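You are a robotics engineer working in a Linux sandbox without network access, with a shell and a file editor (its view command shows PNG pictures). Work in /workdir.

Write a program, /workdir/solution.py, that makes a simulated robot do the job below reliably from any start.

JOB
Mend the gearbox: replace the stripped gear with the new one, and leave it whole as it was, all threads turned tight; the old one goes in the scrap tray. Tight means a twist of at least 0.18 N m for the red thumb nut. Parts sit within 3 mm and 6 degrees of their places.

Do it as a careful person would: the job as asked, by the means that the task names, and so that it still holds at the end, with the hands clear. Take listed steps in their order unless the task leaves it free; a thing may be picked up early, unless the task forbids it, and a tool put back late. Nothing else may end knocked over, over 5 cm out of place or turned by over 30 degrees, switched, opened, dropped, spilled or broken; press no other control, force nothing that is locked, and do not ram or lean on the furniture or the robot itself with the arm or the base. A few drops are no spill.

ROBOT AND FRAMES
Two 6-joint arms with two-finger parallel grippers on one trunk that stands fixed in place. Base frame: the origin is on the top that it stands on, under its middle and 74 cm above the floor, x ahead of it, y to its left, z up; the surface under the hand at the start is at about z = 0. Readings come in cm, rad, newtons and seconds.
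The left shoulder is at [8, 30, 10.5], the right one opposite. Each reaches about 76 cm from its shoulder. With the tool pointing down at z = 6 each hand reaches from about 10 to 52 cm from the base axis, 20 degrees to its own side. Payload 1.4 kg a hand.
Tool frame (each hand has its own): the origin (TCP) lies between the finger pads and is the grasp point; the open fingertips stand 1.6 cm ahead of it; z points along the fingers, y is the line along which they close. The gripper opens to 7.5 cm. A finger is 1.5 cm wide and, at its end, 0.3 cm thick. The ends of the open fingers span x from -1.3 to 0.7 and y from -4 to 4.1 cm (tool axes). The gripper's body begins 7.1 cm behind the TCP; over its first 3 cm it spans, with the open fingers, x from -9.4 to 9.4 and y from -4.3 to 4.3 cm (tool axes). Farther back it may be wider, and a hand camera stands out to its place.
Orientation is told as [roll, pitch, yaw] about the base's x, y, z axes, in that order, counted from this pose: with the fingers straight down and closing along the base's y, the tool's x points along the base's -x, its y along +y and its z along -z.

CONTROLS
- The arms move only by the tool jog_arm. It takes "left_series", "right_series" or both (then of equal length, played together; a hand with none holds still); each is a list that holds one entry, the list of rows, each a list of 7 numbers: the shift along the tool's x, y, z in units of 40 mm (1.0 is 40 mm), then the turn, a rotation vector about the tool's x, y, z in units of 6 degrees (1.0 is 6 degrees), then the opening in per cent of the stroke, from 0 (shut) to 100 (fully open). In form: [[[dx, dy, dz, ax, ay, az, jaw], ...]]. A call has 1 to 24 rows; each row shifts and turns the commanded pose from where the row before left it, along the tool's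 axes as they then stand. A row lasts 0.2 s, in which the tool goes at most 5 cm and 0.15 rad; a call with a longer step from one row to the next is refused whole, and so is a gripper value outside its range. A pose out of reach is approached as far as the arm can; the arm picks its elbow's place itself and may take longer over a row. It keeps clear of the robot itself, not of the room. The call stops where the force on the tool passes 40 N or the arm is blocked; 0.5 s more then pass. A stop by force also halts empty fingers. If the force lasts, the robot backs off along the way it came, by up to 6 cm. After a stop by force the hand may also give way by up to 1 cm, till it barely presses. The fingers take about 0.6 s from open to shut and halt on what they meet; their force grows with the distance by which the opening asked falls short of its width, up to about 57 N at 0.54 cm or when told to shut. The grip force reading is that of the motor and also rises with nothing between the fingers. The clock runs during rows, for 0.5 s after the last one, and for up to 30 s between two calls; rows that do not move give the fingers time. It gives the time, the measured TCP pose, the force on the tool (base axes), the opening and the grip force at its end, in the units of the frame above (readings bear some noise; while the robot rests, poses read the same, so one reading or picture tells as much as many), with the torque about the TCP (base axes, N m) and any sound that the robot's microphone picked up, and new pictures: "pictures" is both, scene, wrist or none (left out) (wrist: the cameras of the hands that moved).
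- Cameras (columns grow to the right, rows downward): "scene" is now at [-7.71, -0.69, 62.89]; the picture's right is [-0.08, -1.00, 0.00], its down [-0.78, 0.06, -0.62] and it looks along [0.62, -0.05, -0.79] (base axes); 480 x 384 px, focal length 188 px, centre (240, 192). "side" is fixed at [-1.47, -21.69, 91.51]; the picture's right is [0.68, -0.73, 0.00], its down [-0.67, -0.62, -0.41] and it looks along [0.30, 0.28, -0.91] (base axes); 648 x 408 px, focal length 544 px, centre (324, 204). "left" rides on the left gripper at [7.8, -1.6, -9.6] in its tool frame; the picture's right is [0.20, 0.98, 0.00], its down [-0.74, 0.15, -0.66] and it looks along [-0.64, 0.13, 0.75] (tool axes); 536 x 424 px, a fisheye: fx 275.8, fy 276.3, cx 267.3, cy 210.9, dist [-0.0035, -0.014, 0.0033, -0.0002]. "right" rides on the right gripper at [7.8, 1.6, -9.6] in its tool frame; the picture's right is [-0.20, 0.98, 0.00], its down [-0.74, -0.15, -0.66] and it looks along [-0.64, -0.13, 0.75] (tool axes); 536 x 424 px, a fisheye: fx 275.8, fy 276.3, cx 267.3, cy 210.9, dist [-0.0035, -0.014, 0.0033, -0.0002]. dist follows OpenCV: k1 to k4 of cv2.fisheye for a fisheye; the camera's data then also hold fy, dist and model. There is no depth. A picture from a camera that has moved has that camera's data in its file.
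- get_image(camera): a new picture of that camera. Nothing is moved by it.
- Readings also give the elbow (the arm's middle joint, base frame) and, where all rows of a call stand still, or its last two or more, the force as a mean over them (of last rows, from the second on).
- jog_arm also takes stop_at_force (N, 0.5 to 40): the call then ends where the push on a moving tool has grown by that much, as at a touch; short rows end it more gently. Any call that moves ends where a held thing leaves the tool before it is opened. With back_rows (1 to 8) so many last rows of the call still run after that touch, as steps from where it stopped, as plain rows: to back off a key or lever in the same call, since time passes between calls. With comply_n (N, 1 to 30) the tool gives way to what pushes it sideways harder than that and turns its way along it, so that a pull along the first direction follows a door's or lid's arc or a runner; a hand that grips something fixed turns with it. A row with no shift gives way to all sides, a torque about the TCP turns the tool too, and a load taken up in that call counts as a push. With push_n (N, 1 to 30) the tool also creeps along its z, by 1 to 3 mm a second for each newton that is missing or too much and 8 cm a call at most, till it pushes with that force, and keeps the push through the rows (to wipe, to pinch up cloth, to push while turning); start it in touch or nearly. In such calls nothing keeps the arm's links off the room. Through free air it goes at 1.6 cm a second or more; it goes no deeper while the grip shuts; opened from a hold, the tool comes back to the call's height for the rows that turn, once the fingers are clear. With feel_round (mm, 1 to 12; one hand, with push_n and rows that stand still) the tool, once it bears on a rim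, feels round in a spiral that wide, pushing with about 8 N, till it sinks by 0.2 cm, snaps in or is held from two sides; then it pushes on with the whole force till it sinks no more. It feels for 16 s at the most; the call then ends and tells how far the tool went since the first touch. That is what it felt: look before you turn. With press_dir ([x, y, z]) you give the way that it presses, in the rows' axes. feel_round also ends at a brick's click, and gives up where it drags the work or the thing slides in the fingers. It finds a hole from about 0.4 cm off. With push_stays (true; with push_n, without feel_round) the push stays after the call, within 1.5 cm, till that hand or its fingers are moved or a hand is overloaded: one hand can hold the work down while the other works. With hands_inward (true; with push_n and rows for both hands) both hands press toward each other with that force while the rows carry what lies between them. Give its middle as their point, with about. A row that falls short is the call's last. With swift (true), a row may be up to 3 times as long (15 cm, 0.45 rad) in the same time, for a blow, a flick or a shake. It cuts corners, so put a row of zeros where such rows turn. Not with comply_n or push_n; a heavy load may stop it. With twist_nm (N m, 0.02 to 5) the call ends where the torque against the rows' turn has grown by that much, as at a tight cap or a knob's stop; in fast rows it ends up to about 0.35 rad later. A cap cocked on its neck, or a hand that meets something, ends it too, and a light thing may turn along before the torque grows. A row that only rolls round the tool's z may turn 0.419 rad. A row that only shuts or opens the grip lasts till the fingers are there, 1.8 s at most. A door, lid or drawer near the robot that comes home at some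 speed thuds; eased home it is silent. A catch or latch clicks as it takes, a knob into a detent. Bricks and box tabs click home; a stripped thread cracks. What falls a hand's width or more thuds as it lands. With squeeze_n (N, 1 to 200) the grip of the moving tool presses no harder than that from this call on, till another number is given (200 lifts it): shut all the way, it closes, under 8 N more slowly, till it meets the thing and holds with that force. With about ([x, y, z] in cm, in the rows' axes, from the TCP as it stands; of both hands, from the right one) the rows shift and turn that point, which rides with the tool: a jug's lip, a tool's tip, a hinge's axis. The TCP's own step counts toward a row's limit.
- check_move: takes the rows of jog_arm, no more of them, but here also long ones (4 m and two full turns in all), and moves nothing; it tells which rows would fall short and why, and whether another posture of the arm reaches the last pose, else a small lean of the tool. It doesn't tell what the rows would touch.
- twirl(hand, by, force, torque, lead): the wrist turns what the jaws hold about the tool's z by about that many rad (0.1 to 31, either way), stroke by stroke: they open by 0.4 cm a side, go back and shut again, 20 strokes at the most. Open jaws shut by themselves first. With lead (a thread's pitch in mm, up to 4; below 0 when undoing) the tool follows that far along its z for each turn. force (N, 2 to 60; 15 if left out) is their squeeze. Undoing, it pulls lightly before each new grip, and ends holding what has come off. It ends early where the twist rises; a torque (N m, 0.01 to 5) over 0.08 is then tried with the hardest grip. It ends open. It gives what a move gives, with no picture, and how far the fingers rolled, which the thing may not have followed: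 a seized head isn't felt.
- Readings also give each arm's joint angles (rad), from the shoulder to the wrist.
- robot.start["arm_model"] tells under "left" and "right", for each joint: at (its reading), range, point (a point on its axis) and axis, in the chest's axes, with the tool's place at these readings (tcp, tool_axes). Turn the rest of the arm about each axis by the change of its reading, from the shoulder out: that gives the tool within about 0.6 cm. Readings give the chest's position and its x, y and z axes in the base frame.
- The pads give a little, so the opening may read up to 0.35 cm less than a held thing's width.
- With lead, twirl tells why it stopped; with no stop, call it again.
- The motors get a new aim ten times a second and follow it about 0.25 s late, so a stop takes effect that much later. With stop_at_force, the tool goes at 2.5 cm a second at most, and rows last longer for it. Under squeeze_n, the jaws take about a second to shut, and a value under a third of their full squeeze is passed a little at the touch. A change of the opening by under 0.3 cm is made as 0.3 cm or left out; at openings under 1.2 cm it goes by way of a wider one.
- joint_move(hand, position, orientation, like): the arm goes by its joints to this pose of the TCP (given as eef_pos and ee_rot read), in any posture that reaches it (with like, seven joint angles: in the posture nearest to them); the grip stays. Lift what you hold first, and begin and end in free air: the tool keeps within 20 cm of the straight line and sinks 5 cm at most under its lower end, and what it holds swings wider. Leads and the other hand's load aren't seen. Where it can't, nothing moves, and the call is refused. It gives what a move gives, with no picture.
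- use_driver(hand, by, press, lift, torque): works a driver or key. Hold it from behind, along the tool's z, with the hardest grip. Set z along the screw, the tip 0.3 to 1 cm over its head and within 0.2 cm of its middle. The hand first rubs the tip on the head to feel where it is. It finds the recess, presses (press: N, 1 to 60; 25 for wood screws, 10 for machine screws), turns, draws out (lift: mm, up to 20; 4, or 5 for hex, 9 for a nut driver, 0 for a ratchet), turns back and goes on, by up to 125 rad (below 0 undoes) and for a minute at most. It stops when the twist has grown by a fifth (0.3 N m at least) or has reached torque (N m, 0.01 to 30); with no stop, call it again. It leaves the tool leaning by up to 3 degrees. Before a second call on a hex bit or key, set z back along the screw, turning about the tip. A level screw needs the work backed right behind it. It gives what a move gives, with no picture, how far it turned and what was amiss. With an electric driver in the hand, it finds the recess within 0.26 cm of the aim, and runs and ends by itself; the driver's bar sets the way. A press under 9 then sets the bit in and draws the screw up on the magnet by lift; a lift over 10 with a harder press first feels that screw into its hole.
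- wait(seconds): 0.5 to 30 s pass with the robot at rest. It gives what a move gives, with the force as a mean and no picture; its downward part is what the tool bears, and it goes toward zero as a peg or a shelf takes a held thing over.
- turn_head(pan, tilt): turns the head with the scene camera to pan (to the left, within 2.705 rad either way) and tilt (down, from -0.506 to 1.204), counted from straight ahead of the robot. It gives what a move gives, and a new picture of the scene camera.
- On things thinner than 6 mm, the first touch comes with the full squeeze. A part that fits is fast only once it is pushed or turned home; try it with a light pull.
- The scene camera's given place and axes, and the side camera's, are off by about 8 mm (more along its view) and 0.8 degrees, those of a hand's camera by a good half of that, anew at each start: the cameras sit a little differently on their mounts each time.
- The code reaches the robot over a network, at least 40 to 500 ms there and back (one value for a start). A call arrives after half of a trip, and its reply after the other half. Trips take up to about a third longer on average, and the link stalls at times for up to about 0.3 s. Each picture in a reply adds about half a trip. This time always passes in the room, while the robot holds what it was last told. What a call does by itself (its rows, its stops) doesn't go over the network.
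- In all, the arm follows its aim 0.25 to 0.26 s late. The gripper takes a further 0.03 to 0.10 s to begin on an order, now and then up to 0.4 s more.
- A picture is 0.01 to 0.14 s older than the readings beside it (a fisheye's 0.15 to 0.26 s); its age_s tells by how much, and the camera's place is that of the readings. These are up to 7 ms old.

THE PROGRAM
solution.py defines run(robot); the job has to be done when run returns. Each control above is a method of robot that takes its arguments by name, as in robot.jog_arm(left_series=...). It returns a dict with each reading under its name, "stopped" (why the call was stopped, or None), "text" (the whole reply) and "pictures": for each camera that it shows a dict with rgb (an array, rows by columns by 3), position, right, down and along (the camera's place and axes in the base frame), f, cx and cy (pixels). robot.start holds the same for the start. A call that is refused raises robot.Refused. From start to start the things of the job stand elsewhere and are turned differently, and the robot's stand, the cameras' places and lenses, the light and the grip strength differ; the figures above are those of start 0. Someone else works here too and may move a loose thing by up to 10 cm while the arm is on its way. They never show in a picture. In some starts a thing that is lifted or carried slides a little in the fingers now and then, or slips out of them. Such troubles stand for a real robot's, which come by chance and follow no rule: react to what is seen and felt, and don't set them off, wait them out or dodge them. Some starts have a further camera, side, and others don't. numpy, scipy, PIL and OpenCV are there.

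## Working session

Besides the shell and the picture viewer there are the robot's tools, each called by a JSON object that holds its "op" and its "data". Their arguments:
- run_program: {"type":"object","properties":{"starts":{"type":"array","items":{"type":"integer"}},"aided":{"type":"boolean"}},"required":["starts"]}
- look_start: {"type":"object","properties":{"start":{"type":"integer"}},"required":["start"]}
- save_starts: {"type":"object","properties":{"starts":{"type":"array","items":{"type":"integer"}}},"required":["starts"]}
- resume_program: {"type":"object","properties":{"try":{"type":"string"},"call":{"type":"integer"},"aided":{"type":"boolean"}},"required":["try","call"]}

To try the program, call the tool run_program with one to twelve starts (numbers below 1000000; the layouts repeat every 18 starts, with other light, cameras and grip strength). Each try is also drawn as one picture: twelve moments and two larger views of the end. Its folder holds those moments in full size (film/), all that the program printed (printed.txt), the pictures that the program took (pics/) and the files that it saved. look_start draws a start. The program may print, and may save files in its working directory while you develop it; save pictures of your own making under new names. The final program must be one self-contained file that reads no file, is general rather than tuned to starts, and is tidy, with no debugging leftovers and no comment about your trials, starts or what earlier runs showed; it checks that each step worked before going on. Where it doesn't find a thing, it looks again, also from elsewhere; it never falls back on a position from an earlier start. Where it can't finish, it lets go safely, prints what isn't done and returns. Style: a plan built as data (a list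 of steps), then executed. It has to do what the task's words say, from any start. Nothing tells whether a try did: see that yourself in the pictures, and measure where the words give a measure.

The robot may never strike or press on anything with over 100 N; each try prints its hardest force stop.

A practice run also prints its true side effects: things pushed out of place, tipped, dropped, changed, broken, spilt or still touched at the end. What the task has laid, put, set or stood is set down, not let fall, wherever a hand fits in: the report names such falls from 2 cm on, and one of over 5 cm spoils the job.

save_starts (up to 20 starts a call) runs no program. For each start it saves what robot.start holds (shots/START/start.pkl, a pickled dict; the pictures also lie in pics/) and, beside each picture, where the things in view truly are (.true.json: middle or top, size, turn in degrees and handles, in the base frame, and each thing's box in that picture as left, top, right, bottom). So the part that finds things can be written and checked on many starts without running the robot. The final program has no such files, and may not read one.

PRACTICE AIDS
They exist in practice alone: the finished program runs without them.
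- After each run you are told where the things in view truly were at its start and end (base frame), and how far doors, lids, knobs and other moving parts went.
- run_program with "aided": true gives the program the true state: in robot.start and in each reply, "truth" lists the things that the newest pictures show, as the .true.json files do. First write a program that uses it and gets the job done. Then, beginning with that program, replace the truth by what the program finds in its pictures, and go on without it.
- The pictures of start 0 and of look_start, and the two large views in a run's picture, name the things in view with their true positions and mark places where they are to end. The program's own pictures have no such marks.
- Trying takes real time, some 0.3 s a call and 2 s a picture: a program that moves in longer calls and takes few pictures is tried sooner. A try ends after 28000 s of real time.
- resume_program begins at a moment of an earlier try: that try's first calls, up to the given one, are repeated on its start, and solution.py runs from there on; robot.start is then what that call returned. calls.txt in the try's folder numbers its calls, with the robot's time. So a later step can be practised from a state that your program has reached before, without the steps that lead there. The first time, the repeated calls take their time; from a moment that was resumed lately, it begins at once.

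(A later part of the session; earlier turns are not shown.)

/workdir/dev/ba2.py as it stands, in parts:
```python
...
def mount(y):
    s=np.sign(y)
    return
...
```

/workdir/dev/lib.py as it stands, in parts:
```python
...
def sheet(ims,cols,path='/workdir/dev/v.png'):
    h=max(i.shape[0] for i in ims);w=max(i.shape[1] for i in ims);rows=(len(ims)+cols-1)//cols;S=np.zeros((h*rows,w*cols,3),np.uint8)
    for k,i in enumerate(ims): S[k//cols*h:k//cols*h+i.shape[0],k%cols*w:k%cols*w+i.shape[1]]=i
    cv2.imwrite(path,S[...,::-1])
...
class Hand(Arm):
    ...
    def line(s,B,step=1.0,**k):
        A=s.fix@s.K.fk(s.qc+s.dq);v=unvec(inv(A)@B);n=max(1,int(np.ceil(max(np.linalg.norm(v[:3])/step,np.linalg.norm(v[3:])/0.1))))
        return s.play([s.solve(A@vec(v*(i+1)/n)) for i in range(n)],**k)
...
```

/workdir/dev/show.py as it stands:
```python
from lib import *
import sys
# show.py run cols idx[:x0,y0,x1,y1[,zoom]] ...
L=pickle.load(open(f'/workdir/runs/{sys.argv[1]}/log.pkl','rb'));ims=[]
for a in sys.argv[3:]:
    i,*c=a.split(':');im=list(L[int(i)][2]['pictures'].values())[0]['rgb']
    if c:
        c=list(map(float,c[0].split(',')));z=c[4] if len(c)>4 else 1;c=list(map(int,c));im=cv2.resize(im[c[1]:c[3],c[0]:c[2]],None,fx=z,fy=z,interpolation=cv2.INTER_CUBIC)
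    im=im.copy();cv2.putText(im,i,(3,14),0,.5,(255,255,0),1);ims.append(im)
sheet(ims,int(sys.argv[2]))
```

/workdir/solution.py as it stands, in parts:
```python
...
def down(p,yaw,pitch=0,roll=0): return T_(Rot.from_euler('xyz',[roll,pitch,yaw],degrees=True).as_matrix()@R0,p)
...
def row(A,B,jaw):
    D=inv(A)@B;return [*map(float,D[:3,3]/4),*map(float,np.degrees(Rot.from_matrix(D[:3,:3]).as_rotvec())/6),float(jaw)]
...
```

```bash
cd /workdir/dev; cat > plot.py <<'E'
import numpy as np,cv2
def plot(series,title='',size=(430,300),line=False):
    w,h=size;im=np.full((h,w,3),255,np.uint8);X=np.concatenate([np.asarray(s[0],float) for s in series]);Y=np.concatenate([np.asarray(s[1],float) for s in series])
    x0,x1,y0,y1=X.min(),X.max()+1e-9,Y.min(),Y.max()+1e-9
    f=lambda x,y:(int(40+(x-x0)/(x1-x0)*(w-50)),int(h-20-(y-y0)/(y1-y0)*(h-40)))
    def ticks(a,b):
        s=10**np.floor(np.log10((b-a)/3));s*=[m for m in (5,2,1) if (b-a)/(s*m)>=3][0];return np.arange(np.ceil(a/s)*s,b,s)
    for t in ticks(x0,x1): cv2.line(im,f(t,y0),f(t,y1),(220,)*3);cv2.putText(im,f'{t:.3g}',(f(t,y0)[0]-8,h-5),0,.35,(0,0,0))
    for t in ticks(y0,y1): cv2.line(im,f(x0,t),f(x1,t),(220,)*3);cv2.putText(im,f'{t:.3g}',(2,f(x0,t)[1]+3),0,.35,(0,0,0))
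    for (x,y),c in zip(series,[(220,0,0),(0,140,0),(0,0,230),(200,130,0),(160,0,160),(0,150,150),(0,0,0)]*3):
        P=[f(a,b) for a,b in zip(x,y)]
        for p in P: cv2.circle(im,p,2,c,-1)
        if line: cv2.polylines(im,[np.array(P)],False,c,1,cv2.LINE_AA)
    cv2.putText(im,title,(45,13),0,.45,(0,0,0));return im
E
python3 - <<'E'
from lib import *
from plot import plot
L=pickle.load(open('../runs/006_start1/log.pkl','rb'))
D=[(i,o['qc'],o['q']) for i,(n,k,o) in enumerate(L) if 'qc' in o];ims=[]
for j in range(6):
    S={1:([],[]),2:([],[])}
    for (i0,c0,q0),(i,c1,q1) in zip(D,D[1:]):
        n=len(L[i][1]['right_series'][0])
        if 48<i<115 and abs(c1-c0).max()<0.05 and n in S: S[n][0].append((c1[j]-q0[j])*1e3);S[n][1].append((q1[j]-q0[j])*1e3)
    ims.append(plot([S[1],S[2]],f'j{j+1} step vs cmd-q0'))
sheet(ims,3)
E
```

```text
(no output)
```

View /workdir/dev/v.png

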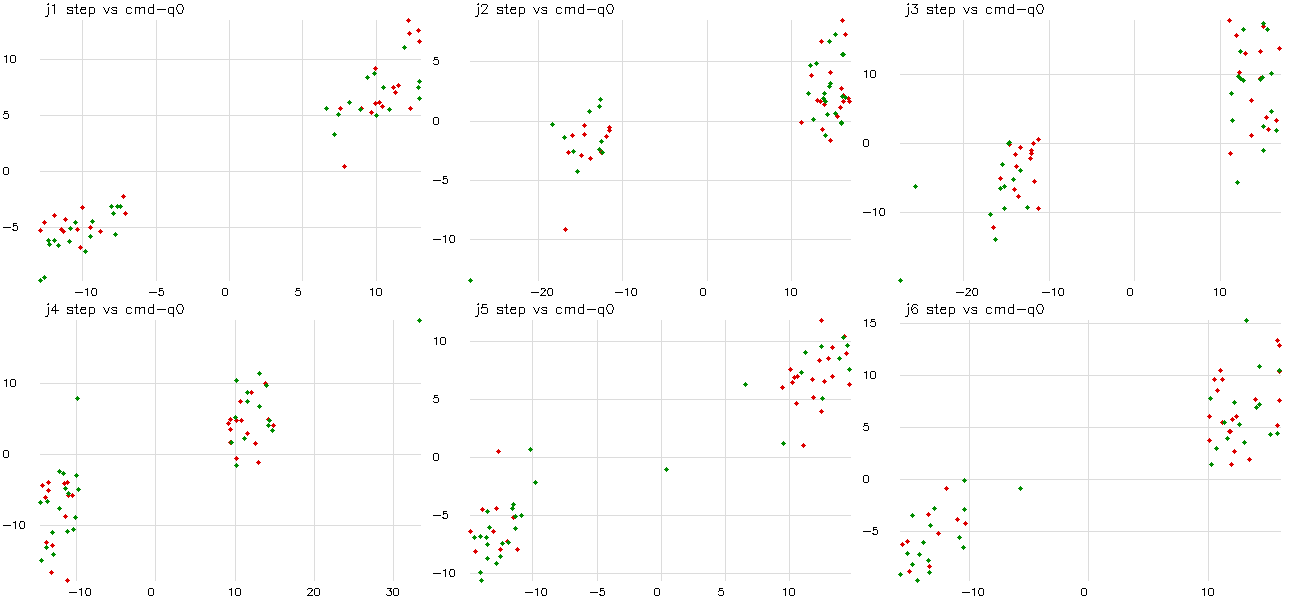

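```bash
mkdir -p /workdir/src; cd /workdir/src
cat > a_geo.py <<'E'
"""Replace the stripped gear of the gearbox with the new one.

Lengths are in cm and angles in rad. Poses are 4 x 4 matrices.
"""
import cv2
import numpy as np
from scipy import ndimage
from scipy.optimize import least_squares
from scipy.spatial.transform import Rotation
import pickle  #D


class Trouble(Exception):
    """A step did not do what it should."""


# ---------------------------------------------------------------- geometry

FINGERS_DOWN = np.diag([-1.0, 1.0, -1.0, 1.0])


def pose(position=(0, 0, 0), turn=(0, 0, 0)):
    """The pose at a position, turned by a rotation vector."""
    matrix = np.eye(4)
    matrix[:3, :3] = Rotation.from_rotvec(turn).as_matrix()
    matrix[:3, 3] = position
    return matrix


def from_axes(axes, position):
    matrix = pose(position)
    matrix[:3, :3] = Rotation.from_matrix(np.transpose(axes)).as_matrix()
    return matrix


def from_vector(vector):
    return pose(vector[:3], vector[3:])


def to_vector(matrix):
    return np.r_[matrix[:3, 3], Rotation.from_matrix(matrix[:3, :3]).as_rotvec()]


def inverse(matrix):
    result = np.eye(4)
    result[:3, :3] = matrix[:3, :3].T
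    result[:3, 3] = -matrix[:3, :3].T @ matrix[:3, 3]
    return result


def apply(matrix, points):
    return np.asarray(points) @ matrix[:3, :3].T + matrix[:3, 3]


def upright(x, y, z, yaw=0.0):
    return pose((x, y, z), (0, 0, yaw))


def pointing_down(x, y, z, yaw):
    return upright(x, y, z, yaw) @ FINGERS_DOWN


def raised(matrix, height):
    return pose((0, 0, height)) @ matrix


def yaw_of(matrix):
    """The turn about the vertical of an upright thing or of a tool that points down."""
    return np.arctan2(-matrix[0, 1], matrix[1, 1])


def tilt_of(matrix):
    return np.arccos(np.clip(matrix[2, 2], -1, 1))


def wrap(angle, period=2 * np.pi):
    return (angle + period / 2) % period - period / 2


def length(vector):
    return np.linalg.norm(vector, axis=-1)


def unit(vector):
    return vector / np.maximum(length(vector), 1e-9)[..., None]


class Chain:
    """Forward and inverse kinematics of one arm."""

    JOINTS = [0, 1, 3, 4, 5, 6]

    def __init__(self, start, side):
        model = start["arm_model"][side]
        chest = np.array(start["chest position"])
        self.at = np.array(model["at"])[self.JOINTS]
        self.limits = np.array(model["range"])[self.JOINTS]
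        self.points = np.array(model["point"])[self.JOINTS] + chest
        self.axes = unit(np.array(model["axis"])[self.JOINTS])
        self.home = from_axes(model["tool_axes"], np.array(model["tcp"]) + chest)
        self.foot = self.points[0, :2]
        self.cross = np.array([np.cross(np.eye(3), axis) for axis in self.axes])

    def jacobian(self, joints):
        """The tool's pose, and how it shifts and turns with each joint."""
        matrix = np.eye(4)
        points, axes = np.zeros((2, 6, 3))
        for i, angle in enumerate(joints - self.at):
            points[i] = matrix[:3, :3] @ self.points[i] + matrix[:3, 3]
            axes[i] = matrix[:3, :3] @ self.axes[i]
            step, cross = np.eye(4), self.cross[i]
            step[:3, :3] += np.sin(angle) * cross + (1 - np.cos(angle)) * cross @ cross
            step[:3, 3] = self.points[i] - step[:3, :3] @ self.points[i]
            matrix = matrix @ step
        matrix = matrix @ self.home
        return matrix, np.vstack([np.cross(axes, matrix[:3, 3] - points).T, axes.T])

    def forward(self, joints):
        return self.jacobian(joints)[0]

    def backward(self, goal, seed):
        """The joint angles near the seed that give the goal pose, or None."""
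        joints = np.array(seed, float)
        weight = np.array([1, 1, 1, 20, 20, 20.0])
        for _ in range(30):
            matrix, jacobian = self.jacobian(joints)
            turn = Rotation.from_matrix(goal[:3, :3] @ matrix[:3, :3].T).as_rotvec()
            error = weight * np.r_[goal[:3, 3] - matrix[:3, 3], turn]
            if np.abs(error).max() < 1e-5:
                joints[5] = wrap(joints[5])
                return joints
            jacobian *= weight[:, None]
            step = np.linalg.solve(jacobian.T @ jacobian + 1e-3 * np.eye(6), jacobian.T @ error)
            joints += step * min(1, 0.5 / np.abs(step[:5]).max(initial=1e-9))
        return None

    def margin(self, joints):
        """How far the joints stay from their limits; below zero if out of reach."""
        if joints is None:
            return -1.0
        return min((joints - self.limits[:, 0]).min(), (self.limits[:, 1] - joints).min())

E
cat > dbg.py <<'E'
RESUME=None
class Log:
    def __init__(s,robot):
        s.old=[]
        if RESUME: s.old=pickle.load(open(f'/workdir/runs/{RESUME[0]}/log.pkl','rb'))[:RESUME[1]+1]
        s.start=s.old[0][2] if s.old else robot.start
        s.r=robot;s.log=[('start',{},s.start)];s.Refused=robot.Refused;s.notes=[];s.truth=s.start.get('truth') or []
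        global LOG;LOG=s
    def __getattr__(s,n):
        f=getattr(s.r,n)
        def g(**k):
            if len(s.log)<len(s.old):
                m,k0,o=s.old[len(s.log)];assert m==n,('replay differs',len(s.log),m,n)
                for key in k0:
                    if key.endswith('series'): assert np.shape(k0[key])==np.shape(k[key]) and np.allclose(k0[key],k[key],atol=0.02),('replay rows differ',len(s.log))
            else: o=f(**k)
            s.log.append((n,k,o))
            if o.get('pictures') and o.get('truth') is not None: s.truth=o['truth']
            for l in o.get('text','').split('\n'):
                if any(w in l for w in ('sound','heard','microphone')): note('SOUND',l)
            return o
        return g
    def save(s): pickle.dump(s.log,open('log.pkl','wb'));open('notes.txt','w').write('\n'.join(s.notes)+'\n')
LOG=None
def _f(a):
    if isinstance(a,(float,np.floating)): return f'{a:.2f}'
    if isinstance(a,(np.ndarray,list,tuple)): return '['+' '.join(_f(x) for x in a)+']'
    return str(a)
def note(*a):
    t=' '.join(map(_f,a))
    if LOG is None: print(t)
    else: LOG.notes.append(f'[{len(LOG.log)-1}] '+t)
def truths(n): return [t for t in LOG.truth if n in t['name'] and 'centre' in t]
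def tr(*names): return [(t['name'][:9],t['centre'],t['yaw'],t['tilt']) for n in names for t in truths(n)]
def v6(T):
    v=to_vector(T);return np.r_[v[:3],np.degrees(v[3:])]
def sheet(ims,cols,path='/workdir/dev/v.png'):
    h=max(i.shape[0] for i in ims);w=max(i.shape[1] for i in ims);rows=(len(ims)+cols-1)//cols;S=np.zeros((h*rows,w*cols,3),np.uint8)
    for k,i in enumerate(ims): S[k//cols*h:k//cols*h+i.shape[0],k%cols*w:k%cols*w+i.shape[1]]=i
    cv2.imwrite(path,S[...,::-1])
E
cat > b_cam.py <<'E'

# ------------------------------------------------------------------ cameras

class Picture:
    """One picture with the model of its lens."""

    def __init__(self, data):
        self.rgb = data["rgb"]
        self.focal = np.array([data["f"], data.get("fy", data["f"])])
        self.centre = np.array([data["cx"], data["cy"]])
        self.fisheye = data["dist"] if data.get("model") == "fisheye" else None
        self.pose = from_axes([data["right"], data["down"], data["along"]], data["position"])
        self.smooth = cv2.GaussianBlur(self.rgb.astype(np.float32), (0, 0), 0.6)
        self.free = np.zeros(self.rgb.shape[:2], np.uint8)
        self.free[2:-2, 2:-2] = 1

    def stretch(self, angle):
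        return np.polyval([*self.fisheye[::-1], 1], angle ** 2)

    def project(self, points):
        """Pixels of points given in the camera's frame."""
        points = np.asarray(points, float)
        if self.fisheye is None:
            return points[..., :2] / np.maximum(points[..., 2:], 1e-3) * self.focal + self.centre
        angle = np.arctan2(length(points[..., :2]), points[..., 2])
        return unit(points[..., :2]) * (angle * self.stretch(angle))[..., None] * self.focal + self.centre

    def pixels(self, points):
        """Pixels of points given in the base frame."""
        return self.project(apply(inverse(self.pose), points))

    def colours(self, pixels):
        x, y = np.float32(pixels[..., 0]), np.float32(pixels[..., 1])
        return cv2.remap(self.smooth, x, y, cv2.INTER_CUBIC, borderMode=cv2.BORDER_REPLICATE)

    def shows(self, pixels):
        x, y = np.float32(pixels[..., 0]), np.float32(pixels[..., 1])
        return cv2.remap(self.free, x, y, cv2.INTER_NEAREST, borderValue=0) > 0


# ------------------------------------------------------------- edge fitting
# An edge model is an array with one row for each point of an edge: the point,
# the edge's direction, the side that is brighter, and the mix of red, green
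# and blue in which it is brighter.

RED, BLUE = (1, 0, 0), (0, 0, 1)


def straight_edge(start, end, bright_side, mix, count, span=(0.02, 0.98)):
    start, end = np.array(start, float), np.array(end, float)
    points = start + np.linspace(*span, count)[:, None] * (end - start)
    return np.c_[points, np.tile(np.r_[unit(end - start), bright_side, mix], (count, 1))]


def round_edge(centre, radius, sign, mix, count):
    """A level circle that is brighter outside (sign 1) or inside (sign -1)."""
    angle = np.arange(count) * 2 * np.pi / count
    out = np.c_[np.cos(angle), np.sin(angle), 0 * angle]
    return np.c_[centre + radius * out, np.cross([0, 0, 1], out), sign * out, np.tile(mix, (count, 1))]


def rectangle_edge(half_x, half_y, z, sign, mix, spacing=0.35):
    """A level rectangle that is brighter outside (sign 1) or inside (sign -1)."""
    edges = []
    for s in (1, -1):
        edges.append(straight_edge([-half_x, s * half_y, z], [half_x, s * half_y, z],
                                   [0, s * sign, 0], mix, int(2 * half_x / spacing)))
        edges.append(straight_edge([s * half_x, -half_y, z], [s * half_x, half_y, z],
                                   [s * sign, 0, 0], mix, int(2 * half_y / spacing)))
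    return np.vstack(edges)


def find_edges(picture, seen_as, edges, reach):
    """Seek each edge point across its edge: pixels, normals, weights, and which are in view."""
    def project(points):
        return picture.project(apply(seen_as, points))

    pixels = project(edges[:, :3])
    along = unit(project(edges[:, :3] + 0.01 * edges[:, 3:6]) - pixels)
    across = along[:, ::-1] * [-1, 1]
    bright = project(edges[:, :3] + 0.01 * edges[:, 6:9]) - pixels
    across *= np.where((across * bright).sum(1) < 0, -1, 1)[:, None]
    steps = np.arange(-reach - 1, reach + 1.01, 0.5)
    line = pixels[:, None] + steps[None, :, None] * across[:, None]
    colours = np.mean([picture.colours(line + k * along[:, None]) for k in (-1, 0, 1)], 0)
    profile = (colours * edges[:, None, 9:12]).sum(2)
    slope = profile[:, 2:] - profile[:, :-2]
    before, middle, after = slope[:, :-2], slope[:, 1:-1], slope[:, 2:]
    steps, shown = steps[2:-2], picture.shows(line)[:, 2:-2]
    peak = (middle >= before) & (middle > after) & shown
    score = np.where(peak, np.sqrt(np.maximum(middle, 0)) * np.exp(-0.5 * (steps / reach) ** 2), 0)
    best = np.arange(len(edges)), score.argmax(1)
    a, b, c = before[best], middle[best], after[best]
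    shift = steps[best[1]] + 0.25 * (a - c) / np.minimum(a - 2 * b + c, -1e-6)
    in_view = shown[:, len(steps) // 2]
    found = (score[best] > 0) & (b > 4) & in_view
    return pixels + shift[:, None] * across, across, np.where(found, np.minimum(b / 15, 1), 0), in_view


class Fit:
    """The pose of an edge model fitted to a picture.

    The model is a function from the camera's place, in the thing's frame, to the edges
    that show from there. Spread says how far the thing may be from the guess, along and
    about its own axes.
    """

    def __init__(self, picture, guess, model, spread, reaches):
        start = inverse(picture.pose) @ guess
        change, prior = np.zeros(6), np.asarray(spread, float) ** -2
        self.pose, self.count, self.share = guess, 0, 0.0
        for reach in reaches:
            seen_as = start @ from_vector(change)
            edges = model(inverse(seen_as)[:3, 3])
            if len(edges) == 0:
                return
            pixels, across, weight, in_view = find_edges(picture, seen_as, edges, reach)

            def misses(vector):
                points = apply(start @ from_vector(vector), edges[:, :3])
                return ((picture.project(points) - pixels) * across).sum(1)

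            change, miss = robust_steps(misses, change, weight, max(0.6, reach / 2.5), prior)
        self.pose = guess @ from_vector(change)
        self.count = int(((np.abs(miss) < 0.8) & (weight > 0)).sum())
        self.share = self.count / max(in_view.sum(), 1)
        self.dbg = edges, pixels, weight, miss, in_view  #D


def robust_steps(misses, vector, weight, scale, prior):
    """A few Gauss-Newton steps that discount misses beyond the scale."""
    for _ in range(4):
        miss = misses(vector)
        jacobian = np.transpose([(misses(vector + step) - miss) / 1e-4 for step in 1e-4 * np.eye(6)])
        trust = weight / (1 + (miss / scale) ** 2) ** 2 / scale ** 2
        normal = jacobian.T @ (jacobian * trust[:, None]) + np.diag(prior)
        vector = vector - np.linalg.solve(normal, jacobian.T @ (trust * miss) + prior * vector)
    return vector, misses(vector)


def behind_box(points, eye, low, high):
    rays = np.where(np.abs(eye - points) < 1e-9, 1e-9, eye - points)
    a, b = (np.array(low) - points) / rays, (np.array(high) - points) / rays
    return np.maximum(np.minimum(a, b).max(1), 0) < np.minimum(np.maximum(a, b).min(1), 1)


def behind_cylinder(points, eye, centre, radius, bottom, top):
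    rays = eye - points
    ends = np.clip((np.array([[bottom], [top]]) - points[:, 2]) / rays[:, 2], 0, 1)
    first, last = ends.min(0), ends.max(0)
    nearest = ((np.array(centre) - points[:, :2]) * rays[:, :2]).sum(1) / np.maximum(length(rays[:, :2]) ** 2, 1e-9)
    nearest = np.clip(nearest, first, last)[:, None]
    return (last > first) & (length(points[:, :2] + nearest * rays[:, :2] - centre) < radius)

E
cat > c_things.py <<'E'

# --------------------------------------------------------------- the things
# The gearbox's frame lies on the table under its middle, x towards the large gear.

CASE_HALF = (9.6, 3.7)
CASE_TOP = 5.2
WELL_HALF = (7.31, 3.41)
WELL_FLOOR = 2.72
PLATE_TOP = 2.28
STUD_X = 8.4
STUD_TOP = 6.4
COVER_TOP = 5.7
SHAFT_X = -1.16
GEARS = ((-4.8, 1.6), (SHAFT_X, 2.4), (3.68, 2.8))  # x and outer radius
NUT_RADIUS, NUT_HEIGHT = 1.3, 1.4

CASE_EDGES = np.vstack(
    [rectangle_edge(*CASE_HALF, CASE_TOP, -1, BLUE), rectangle_edge(*WELL_HALF, CASE_TOP, 1, BLUE),
     rectangle_edge(*WELL_HALF, WELL_FLOOR, -1, BLUE)]
    + [round_edge([x, y, PLATE_TOP], 0.25, 1, RED, 10) for x in (10.2, -10.2) for y in (4.8, -4.8)])


def case_model(nuts, covered):
    """The gearbox with nuts on the given ends, with or without its cover."""
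    def model(eye):
        points, sides = CASE_EDGES[:, :3], CASE_EDGES[:, 6:9]
        floor, plate = points[:, 2] == WELL_FLOOR, points[:, 2] == PLATE_TOP
        rim = ~floor & ~plate & (np.abs(points[:, :2]) < np.add(WELL_HALF, 0.1)).all(1)
        through = points + (eye - points) * ((CASE_TOP - points[:, 2]) / (eye[2] - points[:, 2]))[:, None]
        hidden = floor & (np.abs(through[:, :2]) > np.subtract(WELL_HALF, 0.15)).any(1)
        outline = np.add(CASE_HALF, 0.15)
        hidden |= plate & behind_box(points, eye, [*-outline, PLATE_TOP + 0.05], [*outline, COVER_TOP])
        hidden |= rim & ((unit(eye - points) * sides).sum(1) > -0.06)
        for x, radius in GEARS:
            hidden |= behind_cylinder(points, eye, (x, 0), radius + 0.1, 2.8, 3.6)
            hidden |= behind_cylinder(points, eye, (x, 0), 0.95, 2.8, 5.1)
        for end in (1, -1):
            shape = (1.45, 5.6, 7.2) if end in nuts else (0.4, 5.3, STUD_TOP)
            hidden |= behind_cylinder(points, eye, (end * STUD_X, 0), *shape)
        if covered:
            hidden |= behind_box(points, eye, [-2.15, -0.75, 5.6], [2.15, 0.75, 7.6])
        return CASE_EDGES[~hidden]
    return model

E
cat > d_hand.py <<'E'

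# ---------------------------------------------------------------- the hands

STROKE = 7.5
CAMERA_MOUNT = {"right": (7.8141, 1.6117, -9.7106, -0.5146, -0.6324, 1.6902),
                "left": (7.8137, -1.6174, -9.6511, -0.5996, -0.4884, 1.3037)}
# Corners of a finger's outline as its hand's camera sees it: x, y beyond the pad, z.
FINGER = np.array([[0.595, 2.39, -5.175], [0.6, 0.735, -1.185], [0.575, 0.26, 1.57],
                   [0.45, 0.015, 1.64], [-0.8, -0.035, 1.24], [-5.7, 0.245, -4.27]])
# How far friction keeps each joint behind its aim.
LAG = np.array([5, 10, 10, 9, 7, 8]) * 1e-3


def finger_outline(width, sign):
    return FINGER * [1, sign, 1] + [0, sign * width / 2, 0]


def finger_edges(width):
    edges = []
    for s in (1, -1):
        corners = finger_outline(width, s)
        sides = [((0, s, 0), 24, (0.05, 0.95)), ((0, s, 0), 12, (0.1, 0.9)), ((0, 0, 1), 2, (0.4, 0.6)),
                 ((0, -s, 0.5), 3, (0.15, 0.6)), ((0, -s, 0), 30, (0.06, 0.8))]
        for start, end, (side, count, span) in zip(corners, corners[1:], sides):
            edges.append(straight_edge(start, end, side, RED, count, span))
    return np.vstack(edges)


class Link:
    """Passes calls to the robot and keeps the newest readings."""

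    def __init__(self, robot):
        self.robot = robot
        self.readings = robot.start

    def call(self, name, **arguments):
        try:
            reply = getattr(self.robot, name)(**arguments)
        except self.robot.Refused as refusal:
            raise Trouble(f"{name} was refused: {refusal}") from refusal
        if "left_eef_pos" in reply:
            self.readings = reply
        return reply


class Hand:
    """One arm with its gripper and camera.

    The joints are soft, so the hand keeps apart what it has told them (aim), what they
    read (joints) and what these readings are off by (offset).
    """

    def __init__(self, link, side):
        self.link, self.side = link, side
        self.chain = Chain(link.robot.start, side)
        self.offset = np.zeros(6)
        self.mount = from_vector(CAMERA_MOUNT[side])
        self.jaw = 100.0
        self.aim = self.joints()
        self.goal = self.aim.copy()

    def reading(self, name):
        return self.link.readings[f"{self.side}_{name}"]

    def joints(self):
        read = pose(self.reading("eef_pos"), Rotation.from_euler("xyz", self.reading("ee_rot")).as_rotvec())
        rough = np.array(self.reading("joint angles"))[Chain.JOINTS]
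        joints = self.chain.backward(read @ FINGERS_DOWN, rough)
        return rough if joints is None else joints

    def pose_at(self, joints):
        return self.chain.forward(joints + self.offset)

    def tool(self):
        return self.pose_at(self.joints())

    def exact(self, goal, seed=None):
        """Joint readings at which the tool has the goal pose, or None."""
        joints = self.chain.backward(goal, (self.goal if seed is None else seed) + self.offset)
        return None if joints is None else joints - self.offset

    def solve(self, goal, seed=None):
        """Like exact, but leans the tool outward where the wrist cannot bend far enough."""
        outward = unit(goal[:2, 3] - self.chain.foot)
        lean = 0.0
        while lean < 0.7:
            leaned = goal.copy()
            leaned[:3, :3] = pose(turn=lean * np.array([outward[1], -outward[0], 0]))[:3, :3] @ goal[:3, :3]
            joints = self.exact(leaned, seed)
            margin = self.chain.margin(joints)
            if margin > 0.035:
                return joints
            lean += np.clip((0.035 - margin) / 3, 0.004, 0.08)
        raise Trouble(f"the {self.side} hand cannot reach {goal[:3, 3].round(1)}")

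    def send(self, rows, aim, **options):
        """Run rows that end at the given aim. Returns the reason if they ended early."""
        reply = self.link.call("jog_arm", **{f"{self.side}_series": [rows]}, **options)
        stopped = reply["stopped"] or ("out of reach" if "out of reach" in reply["text"] else None)
        self.aim = np.array(aim)
        if stopped:
            note("STOP", self.side, stopped)  #D
            self.aim = self.joints()
            self.goal = self.aim.copy()
        return stopped

    def play(self, aims, **options):
        """Lead the aim through these joint angles, one row each."""
        for first in range(0, len(aims), 24):
            batch = list(aims[first:first + 24])
            poses = [self.chain.forward(joints) for joints in [self.aim] + batch]
            steps = [to_vector(inverse(a) @ b) for a, b in zip(poses, poses[1:])]
            rows = [[*map(float, np.r_[step[:3] / 4, np.degrees(step[3:]) / 6]), self.jaw] for step in steps]
            stopped = self.send(rows, batch[-1], **options)
            if stopped:
                return stopped
        return None

    def follow(self, path, **options):
        """Take the joints along a path, each aimed ahead by what its friction holds back."""
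        lead = np.clip(self.aim - self.goal, -LAG, LAG)
        aims = []
        for joints in path:
            lead = np.clip(lead + 4 * (joints - self.goal), -LAG, LAG)
            aims.append(joints + lead)
            self.goal = joints
        return self.play(aims, **options)

    def move(self, goal, step=2.5, **options):
        """Go to a pose in a straight line, by at most step in a row."""
        first, last = self.goal, self.solve(goal)
        start = self.pose_at(first)[:3, 3]
        count = max(length(goal[:3, 3] - start) / step, (np.abs(last - first)[[0, 3, 4, 5]]).sum() / 0.11)
        count = int(np.ceil(count + 1e-6))
        shares = np.arange(1, count + 1) / count
        if count > 3:
            shares = np.r_[0.4 / count, shares[:-1], 1 - 0.4 / count, 1]
        path = []
        for share in shares[:-1]:
            seed = first + share * (last - first)
            between = self.pose_at(seed)
            between[:3, 3] = start + share * (goal[:3, 3] - start)
            path.append(self.solve(between, seed))
        stopped = self.follow(path + [last], **options)
        if stopped and not options:
            raise Trouble(f"the {self.side} hand was stopped: {stopped}")
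        return stopped

    def settle(self, goal, tolerance=0.07, tries=8):
        """Nudge the joints until the tool rests within the tolerance of the goal."""
        self.goal = self.solve(goal)
        for attempt in range(tries + 1):
            joints = self.joints()
            jacobian = self.chain.jacobian(joints + self.offset)[1]
            missing = self.goal - joints
            error = jacobian @ missing
            level = abs(error[2]) < max(0.15, 2 * tolerance) and length(error[3:]) < 0.015
            if level and length(error[:2]) < tolerance or attempt == tries:
                break
            if level and length(error[:2]) < 0.25:
                missing = np.r_[0, 0, 0, np.linalg.solve(jacobian[:2, 3:5], error[:2]), 0]
            way = np.sign(missing) * (np.abs(missing) > 0.0015)
            aim = joints + np.abs(way) * missing + way * LAG
            stuck = (way != 0) & ((aim - self.aim) * way < 0.002)
            aim = np.where(stuck, self.aim + way * np.clip(np.abs(missing), 0.002, 0.02), aim)
            self.play([aim, aim])
        note(self.side, "settle", attempt, error[:3], np.degrees(error[3:]).round(1))  #D
        return length(error[:2])

    def grip(self, opening, squeeze=None):
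        """Set the jaws to an opening in cm."""
        self.jaw = float(np.clip(opening / STROKE * 100, 0, 100))
        self.play([self.aim], **({} if squeeze is None else {"squeeze_n": squeeze}))
        return self.reading("width")

    def roll(self, angle, step=0.41, **options):
        """Turn about the tool's z; a positive angle does up a thread."""
        count = int(np.ceil(abs(angle) / step))
        aim, self.goal = [self.chain.backward(self.chain.forward(joints) @ pose(turn=(0, 0, angle)), joints)
                          for joints in (self.aim, self.goal)]
        rows = [[0, 0, 0, 0, 0, float(np.degrees(angle / count) / 6), self.jaw]] * count
        return self.send(rows, aim, **options)

    def force(self):
        """The mean force on the resting tool."""
        self.link.call("wait", seconds=0.6)
        return np.array(self.reading("mean force"))

    def look(self):
        """A picture from the hand's camera, placed by the corrected readings, the gripper masked."""
        self.link.call("wait", seconds=0.5)
        picture = Picture(self.link.call("get_image", camera=self.side)["pictures"][self.side])
        picture.pose = self.tool() @ self.mount
        picture.width = self.reading("width")
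        self.mask_gripper(picture)
        return picture

    def mask_gripper(self, picture):
        rows, columns = np.indices(picture.free.shape)
        picture.free[(rows > 330) | (np.hypot(columns - picture.centre[0], rows - picture.centre[1]) > 270)] = 0
        gripper = np.zeros_like(picture.free)
        for sign in (1, -1):
            corners = finger_outline(picture.width, sign)
            corners = np.vstack([corners, corners[-1] + [0, 2 * sign, -2.5], corners[0] + [0, 0, -2]])
            outline = np.vstack([np.linspace(a, b, 8) for a, b in zip(corners, corners[1:])])
            cv2.fillPoly(gripper, [np.int32(picture.project(apply(inverse(self.mount), outline)).round())], 1)
        picture.free[cv2.dilate(gripper, np.ones((7, 7))) > 0] = 0

    def fit_mount(self, pictures):
        """Find where the camera sits on the gripper from the outlines of the open fingers."""
        nominal, change = from_vector(CAMERA_MOUNT[self.side]), np.zeros(6)
        prior = np.array([0.3, 0.3, 0.5, 0.005, 0.005, 0.005]) ** -2
        edges = [finger_edges(picture.width) for picture in pictures]
        points = np.vstack(edges)[:, :3]
        for picture in pictures:
            picture.free[:] = 1
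        for reach in (20, 14, 10, 6, 4, 3, 2, 2, 2):
            seen_as = inverse(nominal @ from_vector(change))
            found = [find_edges(picture, seen_as, some, reach) for picture, some in zip(pictures, edges)]
            pixels, across, weight, _ = map(np.concatenate, zip(*found))

            def misses(vector):
                seen = apply(inverse(nominal @ from_vector(vector)), points)
                return ((pictures[0].project(seen) - pixels) * across).sum(1)

            change, miss = robust_steps(misses, change, weight, max(0.6, reach / 2.5), prior)
        self.mount = nominal @ from_vector(change)
        return ((np.abs(miss) < 0.7) & (weight > 0)).mean()

    def fit_offset(self, views, case):
        """Find the joints' offsets from views of the gearbox: (joints, its pose in the camera's frame)."""
        def misses(unknown):
            placed = pose((*unknown[6:8], 0)) @ case @ upright(0, 0, 0, unknown[8])
            rows = []
            for joints, seen_as in views:
                by_arm = self.chain.forward(joints + unknown[:6])
                by_sight = placed @ inverse(self.mount @ seen_as)
                rows.append(to_vector(inverse(by_arm) @ by_sight) * [10, 10, 10, 200, 200, 200])
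            return np.r_[np.ravel(rows), unknown / [0.03, 0.03, 0.03, 0.03, 0.03, 0.03, 1.5, 1.5, 0.1]]

        result = least_squares(misses, np.zeros(9))
        self.offset = result.x[:6]
        note(self.side, "offset", np.degrees(self.offset).round(1), result.x[6:], np.abs(result.fun[:-9]).max())  #D
        return np.abs(result.fun[:-9]).max()

E
cat > mk.py <<'E'
import sys,glob,os
# mk.py [main.py] [resume_run call]   |   mk.py final
os.chdir('/workdir/src');a=sys.argv[1:]
parts=sorted(glob.glob('[a-h]_*.py'));lib=''.join(open(p).read() for p in parts)
if a and a[0]=='final':
    t=lib+open('z_main.py').read()
    open('../solution.py','w').write(''.join(l for l in t.splitlines(True) if not l.rstrip().endswith('#D')))
else:
    lib+=open('dbg.py').read();open('/workdir/dev/L.py','w').write(lib)
    if a: open('../solution.py','w').write(lib+open(a[0]).read()+(f"\nRESUME=('{a[1]}',{a[2]})\n" if len(a)>1 else ''))
E
cat > x1.py <<'E'
def run(robot):
    r=Log(robot)
    try: main(r)
    finally: r.save()
def see_case(a,G,nuts,cov,reaches=(8,5,3,2,2)):
    p=a.look();f=Fit(p,G,case_model(nuts,cov),[2,2,2,.15,.15,.15],reaches);note('case',f.count,f.share,v6(inverse(G)@f.pose));return f.pose,p
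def calib(a,G,s):
    c=G[:3,3];views=[];pics=[]
    a.move(pointing_down(30,-27*s,14,.5*s))
    for d,y in (([3,-6*s,12],50),([1,-3*s,13],20),([3,-1*s,11],-10)):
        a.move(pointing_down(*(c+d),np.radians(y*s)));G2,p=see_case(a,G,(1,-1),True,(30,20,14,10,6,4,3,2,2));views.append((a.joints(),inverse(p.pose)@G2));pics.append(p)
    note('mount',a.fit_mount(pics));a.fit_offset(views,G);return a.tool()@a.mount@views[-1][1]
def q6yaw(a,p,q6):
    """yaw at which joint 6 reads q6 with the tool down at p"""
    sg=1 if a.side=='right' else -1;d=p[:2]-a.chain.foot;y=np.arctan2(d[1],d[0])
    for i in range(4):
        q=a.exact(pointing_down(*p,y));y-=sg*(q6*sg-q[5])*(.8 if i==0 else 1)
    return y
def st(a,p,*x): note((a.tool()[:3,3]-p),'q6',a.joints()[5],'lag',np.degrees(to_vector(inverse(a.pose_at(a.aim))@a.tool())[5]),'F',a.reading('force'),'Tz',a.reading('ft_torque')[2],'w',a.reading('width'),*x)
def main(r):
    link=Link(r);g=truths('gearbox case')[0];G=upright(*g['centre'][:2],0,np.radians(g['yaw']))
    a=Hand(link,'right');s=1;G=calib(a,G,s)
    p=apply(G,[8.4*s,0,7.7]);y0,y1=q6yaw(a,p,1.8),q6yaw(a,p,-1.8);ym=q6yaw(a,p,0);note('yaws',np.degrees([y0,ym,y1]))
    a.grip(4);a.move(pointing_down(*p+[0,0,2],ym));G,_=see_case(a,G,(1,-1),True);p=apply(G,[8.4*s,0,7.7])
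    a.move(pointing_down(*p+[0,0,2],y0));a.move(pointing_down(*p,y0),.6)
    for i in range(14):
        up=min(.063*i,.6);a.settle(pointing_down(*p+[0,0,up],y0),.1,2);a.grip(0,25 if i==0 else 12);a.roll(y0-y1);a.look();st(a,p,tr('nut')[-1:])
        if i>=8:
            z=a.tool()[2,3];T=a.pose_at(a.goal);a.move(raised(T,1.0));F=a.force();st(a,p,'pull',F)
            if F[2]>-3: break
            a.move(T)
        a.grip(3.7);a.roll(y1-y0)
    a.move(pointing_down(*p+[0,0,2.5],y1));a.look();a.move(pointing_down(*p+[0,0,2.5],ym));G,_=see_case(a,G,(-1,),True);note(tr('nut','case'),a.tool()[:3,3]);p=apply(G,[8.4*s,0,7.7])
    a.move(pointing_down(*p+[0,0,1.2],y1));a.settle(pointing_down(*p+[0,0,1.0],y1));a.look();note(tr('nut','case'),a.tool()[:3,3])
E
python3 mk.py x1.py; cd ../dev; python3 - <<'E'
from L import *
import time
st=pickle.load(open('../shots/1/start.pkl','rb'))
class R: start=st; Refused=ValueError
l=Link(R)
exec(open('../src/x1.py').read())
for h in ('right','left'):
    a=Hand(l,h);t=time.time();print(a.aim.round(3),v6(a.tool()).round(1));p=np.array([21,-5,7.7]);print([ (np.degrees(q6yaw(a,p,q)).round(1),a.exact(pointing_down(*p,q6yaw(a,p,q))).round(2)) for q in (1.8,0,-1.8)],time.time()-t)
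    pic=Picture(st['pictures'][h]);pic.width=7.5;a.mask_gripper(pic);im=pic.rgb.copy();im[pic.free==0]=im[pic.free==0]//2+[100,0,0]
    if h=='right': ims=[im]
sheet(ims+[im],2)
E
```

```text
[0.008 0.461 1.286 1.427 1.563 0.011] [  39.7  -29.6   11.9   -0.3 -178.1   -0.6]
[(np.float64(-52.6), array([0.88, 0.04, 1.97, 1.13, 1.57, 1.8 ])), (np.float64(59.0), array([1.03, 0.26, 1.73, 1.16, 1.57, 0.  ])), (np.float64(170.6), array([ 1.18,  0.04,  1.97,  1.13,  1.57, -1.8 ]))] 0.043379783630371094Traceback (most recent call last):
  File "<stdin>", line 9, in <module>
TypeError: 'function' object is not subscriptable
```

View /workdir/dev/v.png

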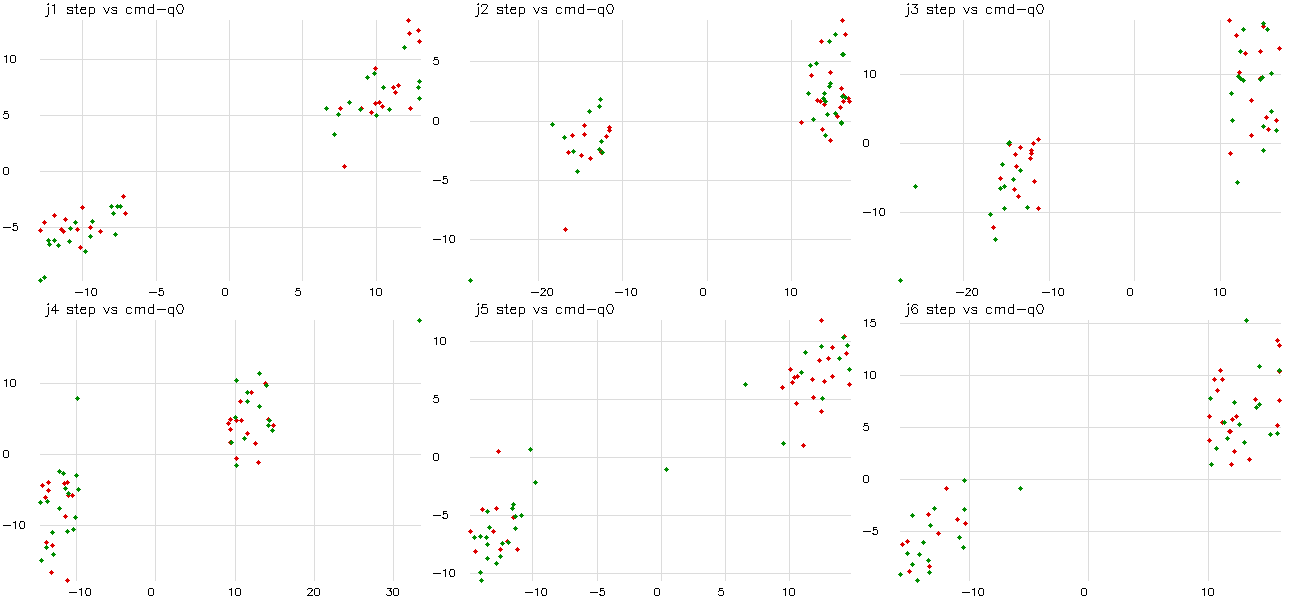

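```bash
cd /workdir/dev; python3 - <<'E'
from L import *
import time
S=pickle.load(open('../shots/1/start.pkl','rb'))
class R: start=S; Refused=ValueError
l=Link(R)
exec(open('../src/x1.py').read());ims=[]
for h in ('right','left'):
    a=Hand(l,h);p=np.array([21,-5,7.7]);note([ (np.degrees(q6yaw(a,p,q)),a.exact(pointing_down(*p,q6yaw(a,p,q)))) for q in (1.8,0,-1.8)])
    pic=Picture(S['pictures'][h]);pic.width=7.5;note(a.fit_mount([pic]));a.mask_gripper(pic);im=pic.rgb.copy();im[pic.free==0]=im[pic.free==0]//2+[100,0,0];ims.append(im)
sheet(ims,2)
E
```

```text
[[-52.56 [0.88 0.04 1.97 1.13 1.57 1.80]] [59.03 [1.03 0.26 1.73 1.16 1.57 0.00]] [170.61 [1.18 0.04 1.97 1.13 1.57 -1.80]]]
0.99
[[-176.37 [1.28 0.38 1.56 1.20 1.57 -1.80]] [-66.78 [1.17 0.62 1.21 1.32 1.57 -0.00]] [42.81 [1.05 0.38 1.56 1.20 1.57 1.80]]]
0.99
```

View /workdir/dev/v.png

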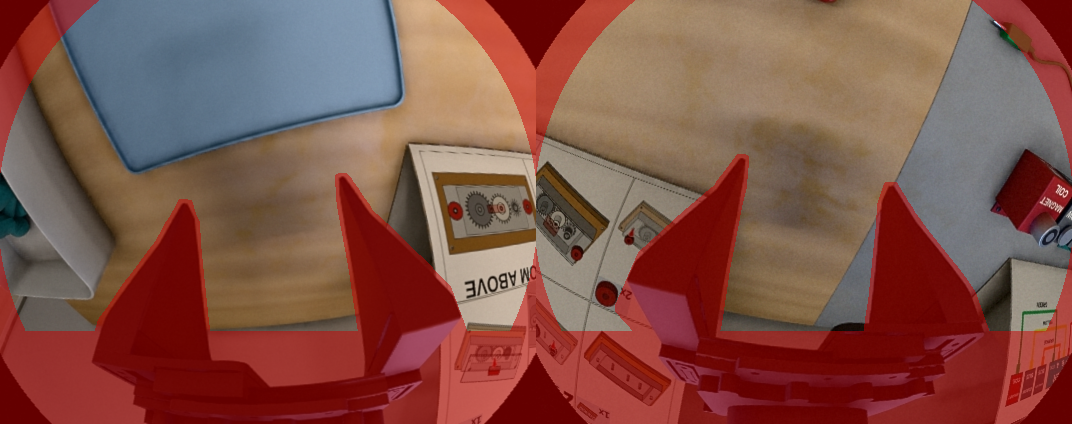

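{"op": "run_program", "data": {"starts": [1], "aided": true}}

```text
start 1: the program ran to its end; ended at 152 s after 112 calls; force stops 0; side effects: gear nut1 is still touched; picture: runs/008_start1/film.png
truly, at the start (base frame, cm): gearbox case middle [21.0, -3.2, 3.2], turned -86.0 degrees; small gear middle [20.7, 1.6, 3.9], turned -86.0 degrees; large gear middle [21.3, -6.9, 3.9], turned -86.0 degrees; new gear middle [26.2, -25.4, 1.6], turned -78.0 degrees; gearbox cover middle [21.0, -3.2, 6.4], turned -86.0 degrees; red thumb nut middle [20.5, 5.2, 6.4], turned -86.0 degrees; red thumb nut middle [21.6, -11.6, 6.4], turned -86.0 degrees; stripped gear middle [21.1, -2.0, 3.9], turned -78.0 degrees; scrap tray top [24.0, 23.1, 0.4], turned -101.0 degrees; blue spares tray middle [30.6, -31.1, 0.5], turned -86.0 degrees; scrap tray middle [24.0, 23.1, 1.6], turned -101.0 degrees; green plug middle [26.0, 43.2, 0.7], turned 180.0 degrees; blue plug middle [20.7, 43.4, 0.7], turned -180.0 degrees; yellow plug middle [15.5, 43.2, 0.7], turned 180.0 degrees; gearbox leaflet middle [56.4, 1.7, 13.3], turned -99.0 degrees; shirt basket middle [34.0, -63.2, 4.0], turned 180.0 degrees
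truly, at the end (base frame, cm): gearbox case middle [21.1, -3.2, 3.2], turned -86.0 degrees; small gear middle [20.8, 1.6, 3.9], turned -86.0 degrees; large gear middle [21.3, -6.9, 3.9], turned -86.0 degrees; new gear middle [26.2, -25.4, 1.6], turned -78.0 degrees; gearbox cover middle [21.1, -3.2, 6.4], turned -86.0 degrees; red thumb nut middle [20.5, 5.2, 6.4], turned -86.0 degrees; red thumb nut middle [21.7, -11.7, 7.3], turned -4.0 degrees; stripped gear middle [21.1, -2.0, 3.9], turned -78.0 degrees; scrap tray top [24.0, 23.1, 0.4], turned -101.0 degrees; scrap tray middle [24.0, 23.1, 1.6], turned -101.0 degrees; green plug middle [26.0, 43.2, 0.7], turned 180.0 degrees; blue spares tray middle [30.6, -31.1, 0.5], turned -86.0 degrees; blue plug middle [20.7, 43.4, 0.7], turned -180.0 degrees; yellow plug middle [15.5, 43.2, 0.7], turned 180.0 degrees; gearbox leaflet middle [56.4, 1.7, 13.3], turned -99.0 degrees
```

```bash
cd /workdir; cut -c1-190 runs/008_start1/notes.txt
sed -i 's/from lib import/from L import/' dev/show.py
```

```text
[4] case 187 0.91 [-0.16 0.17 1.10 -1.55 1.13 0.53]
[7] case 240 0.91 [0.03 0.04 1.12 -1.54 1.29 0.55]
[10] case 239 0.91 [0.28 0.10 1.07 -1.24 0.97 0.10]
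[10] mount 0.99
[10] right offset [0.30 -0.20 0.30 -0.60 1.70 0.40] [0.45 -0.14 0.00] 0.98
[10] yaws [-65.08 48.12 161.49]
[14] case 179 0.97 [-0.11 -0.25 0.04 -0.10 0.03 0.54]
[18] right settle 2 [-0.13 -0.20 0.11] [-0.40 0.20 0.10]
[22] [0.12 0.07 0.09] q6 -1.78 lag 0.89 F [0.60 0.80 0.80] Tz -0.03 w 2.48 [[red thumb [21.60 -11.60 6.50] 140.00 0]]
[26] right settle 2 [-0.03 -0.01 0.10] [-0.30 0.20 -0.10]
[30] [0.08 0.07 0.22] q6 -1.78 lag 0.95 F [-0.90 -0.30 1.90] Tz 0.00 w 2.48 [[red thumb [21.60 -11.60 6.50] 1.00 0]]
[34] right settle 2 [0.10 0.02 0.07] [0.20 -0.20 0.20]
[38] [0.04 0.08 0.29] q6 -1.77 lag 0.78 F [0.90 0.10 2.00] Tz -0.03 w 2.56 [[red thumb [21.60 -11.60 6.60] -140.00 0]]
[41] right settle 1 [-0.03 0.02 0.07] [0.20 -0.20 -0.30]
[45] [-0.03 0.09 0.42] q6 -1.77 lag 0.91 F [1.50 0.80 0.00] Tz -0.02 w 2.48 [[red thumb [21.60 -11.60 6.60] 85.00 0]]
[49] right settle 2 [0.12 0.02 -0.14] [-0.10 -0.60 0.30]
[53] [0.08 0.07 0.63] q6 -1.77 lag 0.93 F [1.30 0.00 0.00] Tz 0.00 w 2.52 [[red thumb [21.60 -11.60 6.70] -54.00 0]]
[56] right settle 1 [-0.07 -0.01 0.07] [-0.00 -0.10 0.20]
[60] [0.13 0.05 0.49] q6 -1.77 lag 0.92 F [0.10 1.10 0.90] Tz -0.03 w 2.48 [[red thumb [21.60 -11.60 6.80] 170.00 0]]
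[63] right settle 1 [0.07 0.01 0.13] [0.10 -0.40 0.30]
[67] [0.08 0.07 0.46] q6 -1.78 lag 0.54 F [1.80 0.70 1.40] Tz 0.01 w 2.52 [[red thumb [21.60 -11.60 6.80] 34.00 0]]
[71] right settle 2 [0.07 -0.01 -0.05] [0.10 -0.20 -0.20]
[75] [0.16 0.06 0.77] q6 -1.78 lag 1.00 F [0.30 -0.90 -0.30] Tz -0.01 w 2.52 [[red thumb [21.60 -11.60 6.90] -103.00 0]]
[79] right settle 2 [-0.08 -0.21 0.09] [-0.30 0.30 -0.20]
[83] [0.20 0.04 0.64] q6 -1.78 lag 0.83 F [1.20 -0.50 1.90] Tz 0.02 w 2.48 [[red thumb [21.60 -11.60 7.00] 117.00 0]]
[85] [0.14 -0.12 0.71] q6 -1.79 lag 0.36 F [2.00 -1.00 -9.30] Tz -0.06 w 2.48 pull [1.56 -0.01 -9.32]
[90] right settle 2 [-0.14 -0.04 -0.00] [0.10 0.80 -0.20]
[94] [0.01 0.12 0.80] q6 -1.78 lag 0.77 F [-0.60 0.40 1.90] Tz -0.01 w 2.52 [[red thumb [21.60 -11.60 7.00] -18.00 0]]
[96] [0.06 0.11 1.83] q6 -1.79 lag 0.27 F [-0.20 -1.00 -1.00] Tz -0.03 w 2.52 pull [0.04 -0.10 -0.84]
[102] case 197 0.88 [0.16 0.18 -0.01 -0.01 -0.10 -0.40]
[102] [[red thumb [20.50 5.20 6.40] -86.00 0] [red thumb [21.70 -11.40 8.70] -131.00 0] [gearbox c [21.10 -3.20 3.20] -86.00 0]] [22.19 -11.64 10.08]
[110] right settle 7 [0.01 -0.06 -0.09] [-0.10 -0.30 0.10]
[112] [[red thumb [20.50 5.20 6.40] -86.00 0] [red thumb [21.70 -11.70 7.30] -4.00 0] [gearbox c [21.10 -3.20 3.20] -86.00 0]] [22.05 -11.74 8.81]
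```

```bash
cd /workdir/dev; python3 show.py 008_start1 3 22:190,120,340,260,3 102:190,120,340,260,3 112:190,120,340,260,3 14:190,60,340,200,3 98:190,120,340,260,3 94:190,120,340,260,3
```

```text
Traceback (most recent call last):
  File "/workdir/dev/show.py", line 6, in <module>
    i,*c=a.split(':');im=list(L[int(i)][2]['pictures'].values())[0]['rgb']
                         ~~~~~~~~~~~~~~~~~~~~~~~~~~~~~~~~~~~~~~~^^^
IndexError: list index out of range
```

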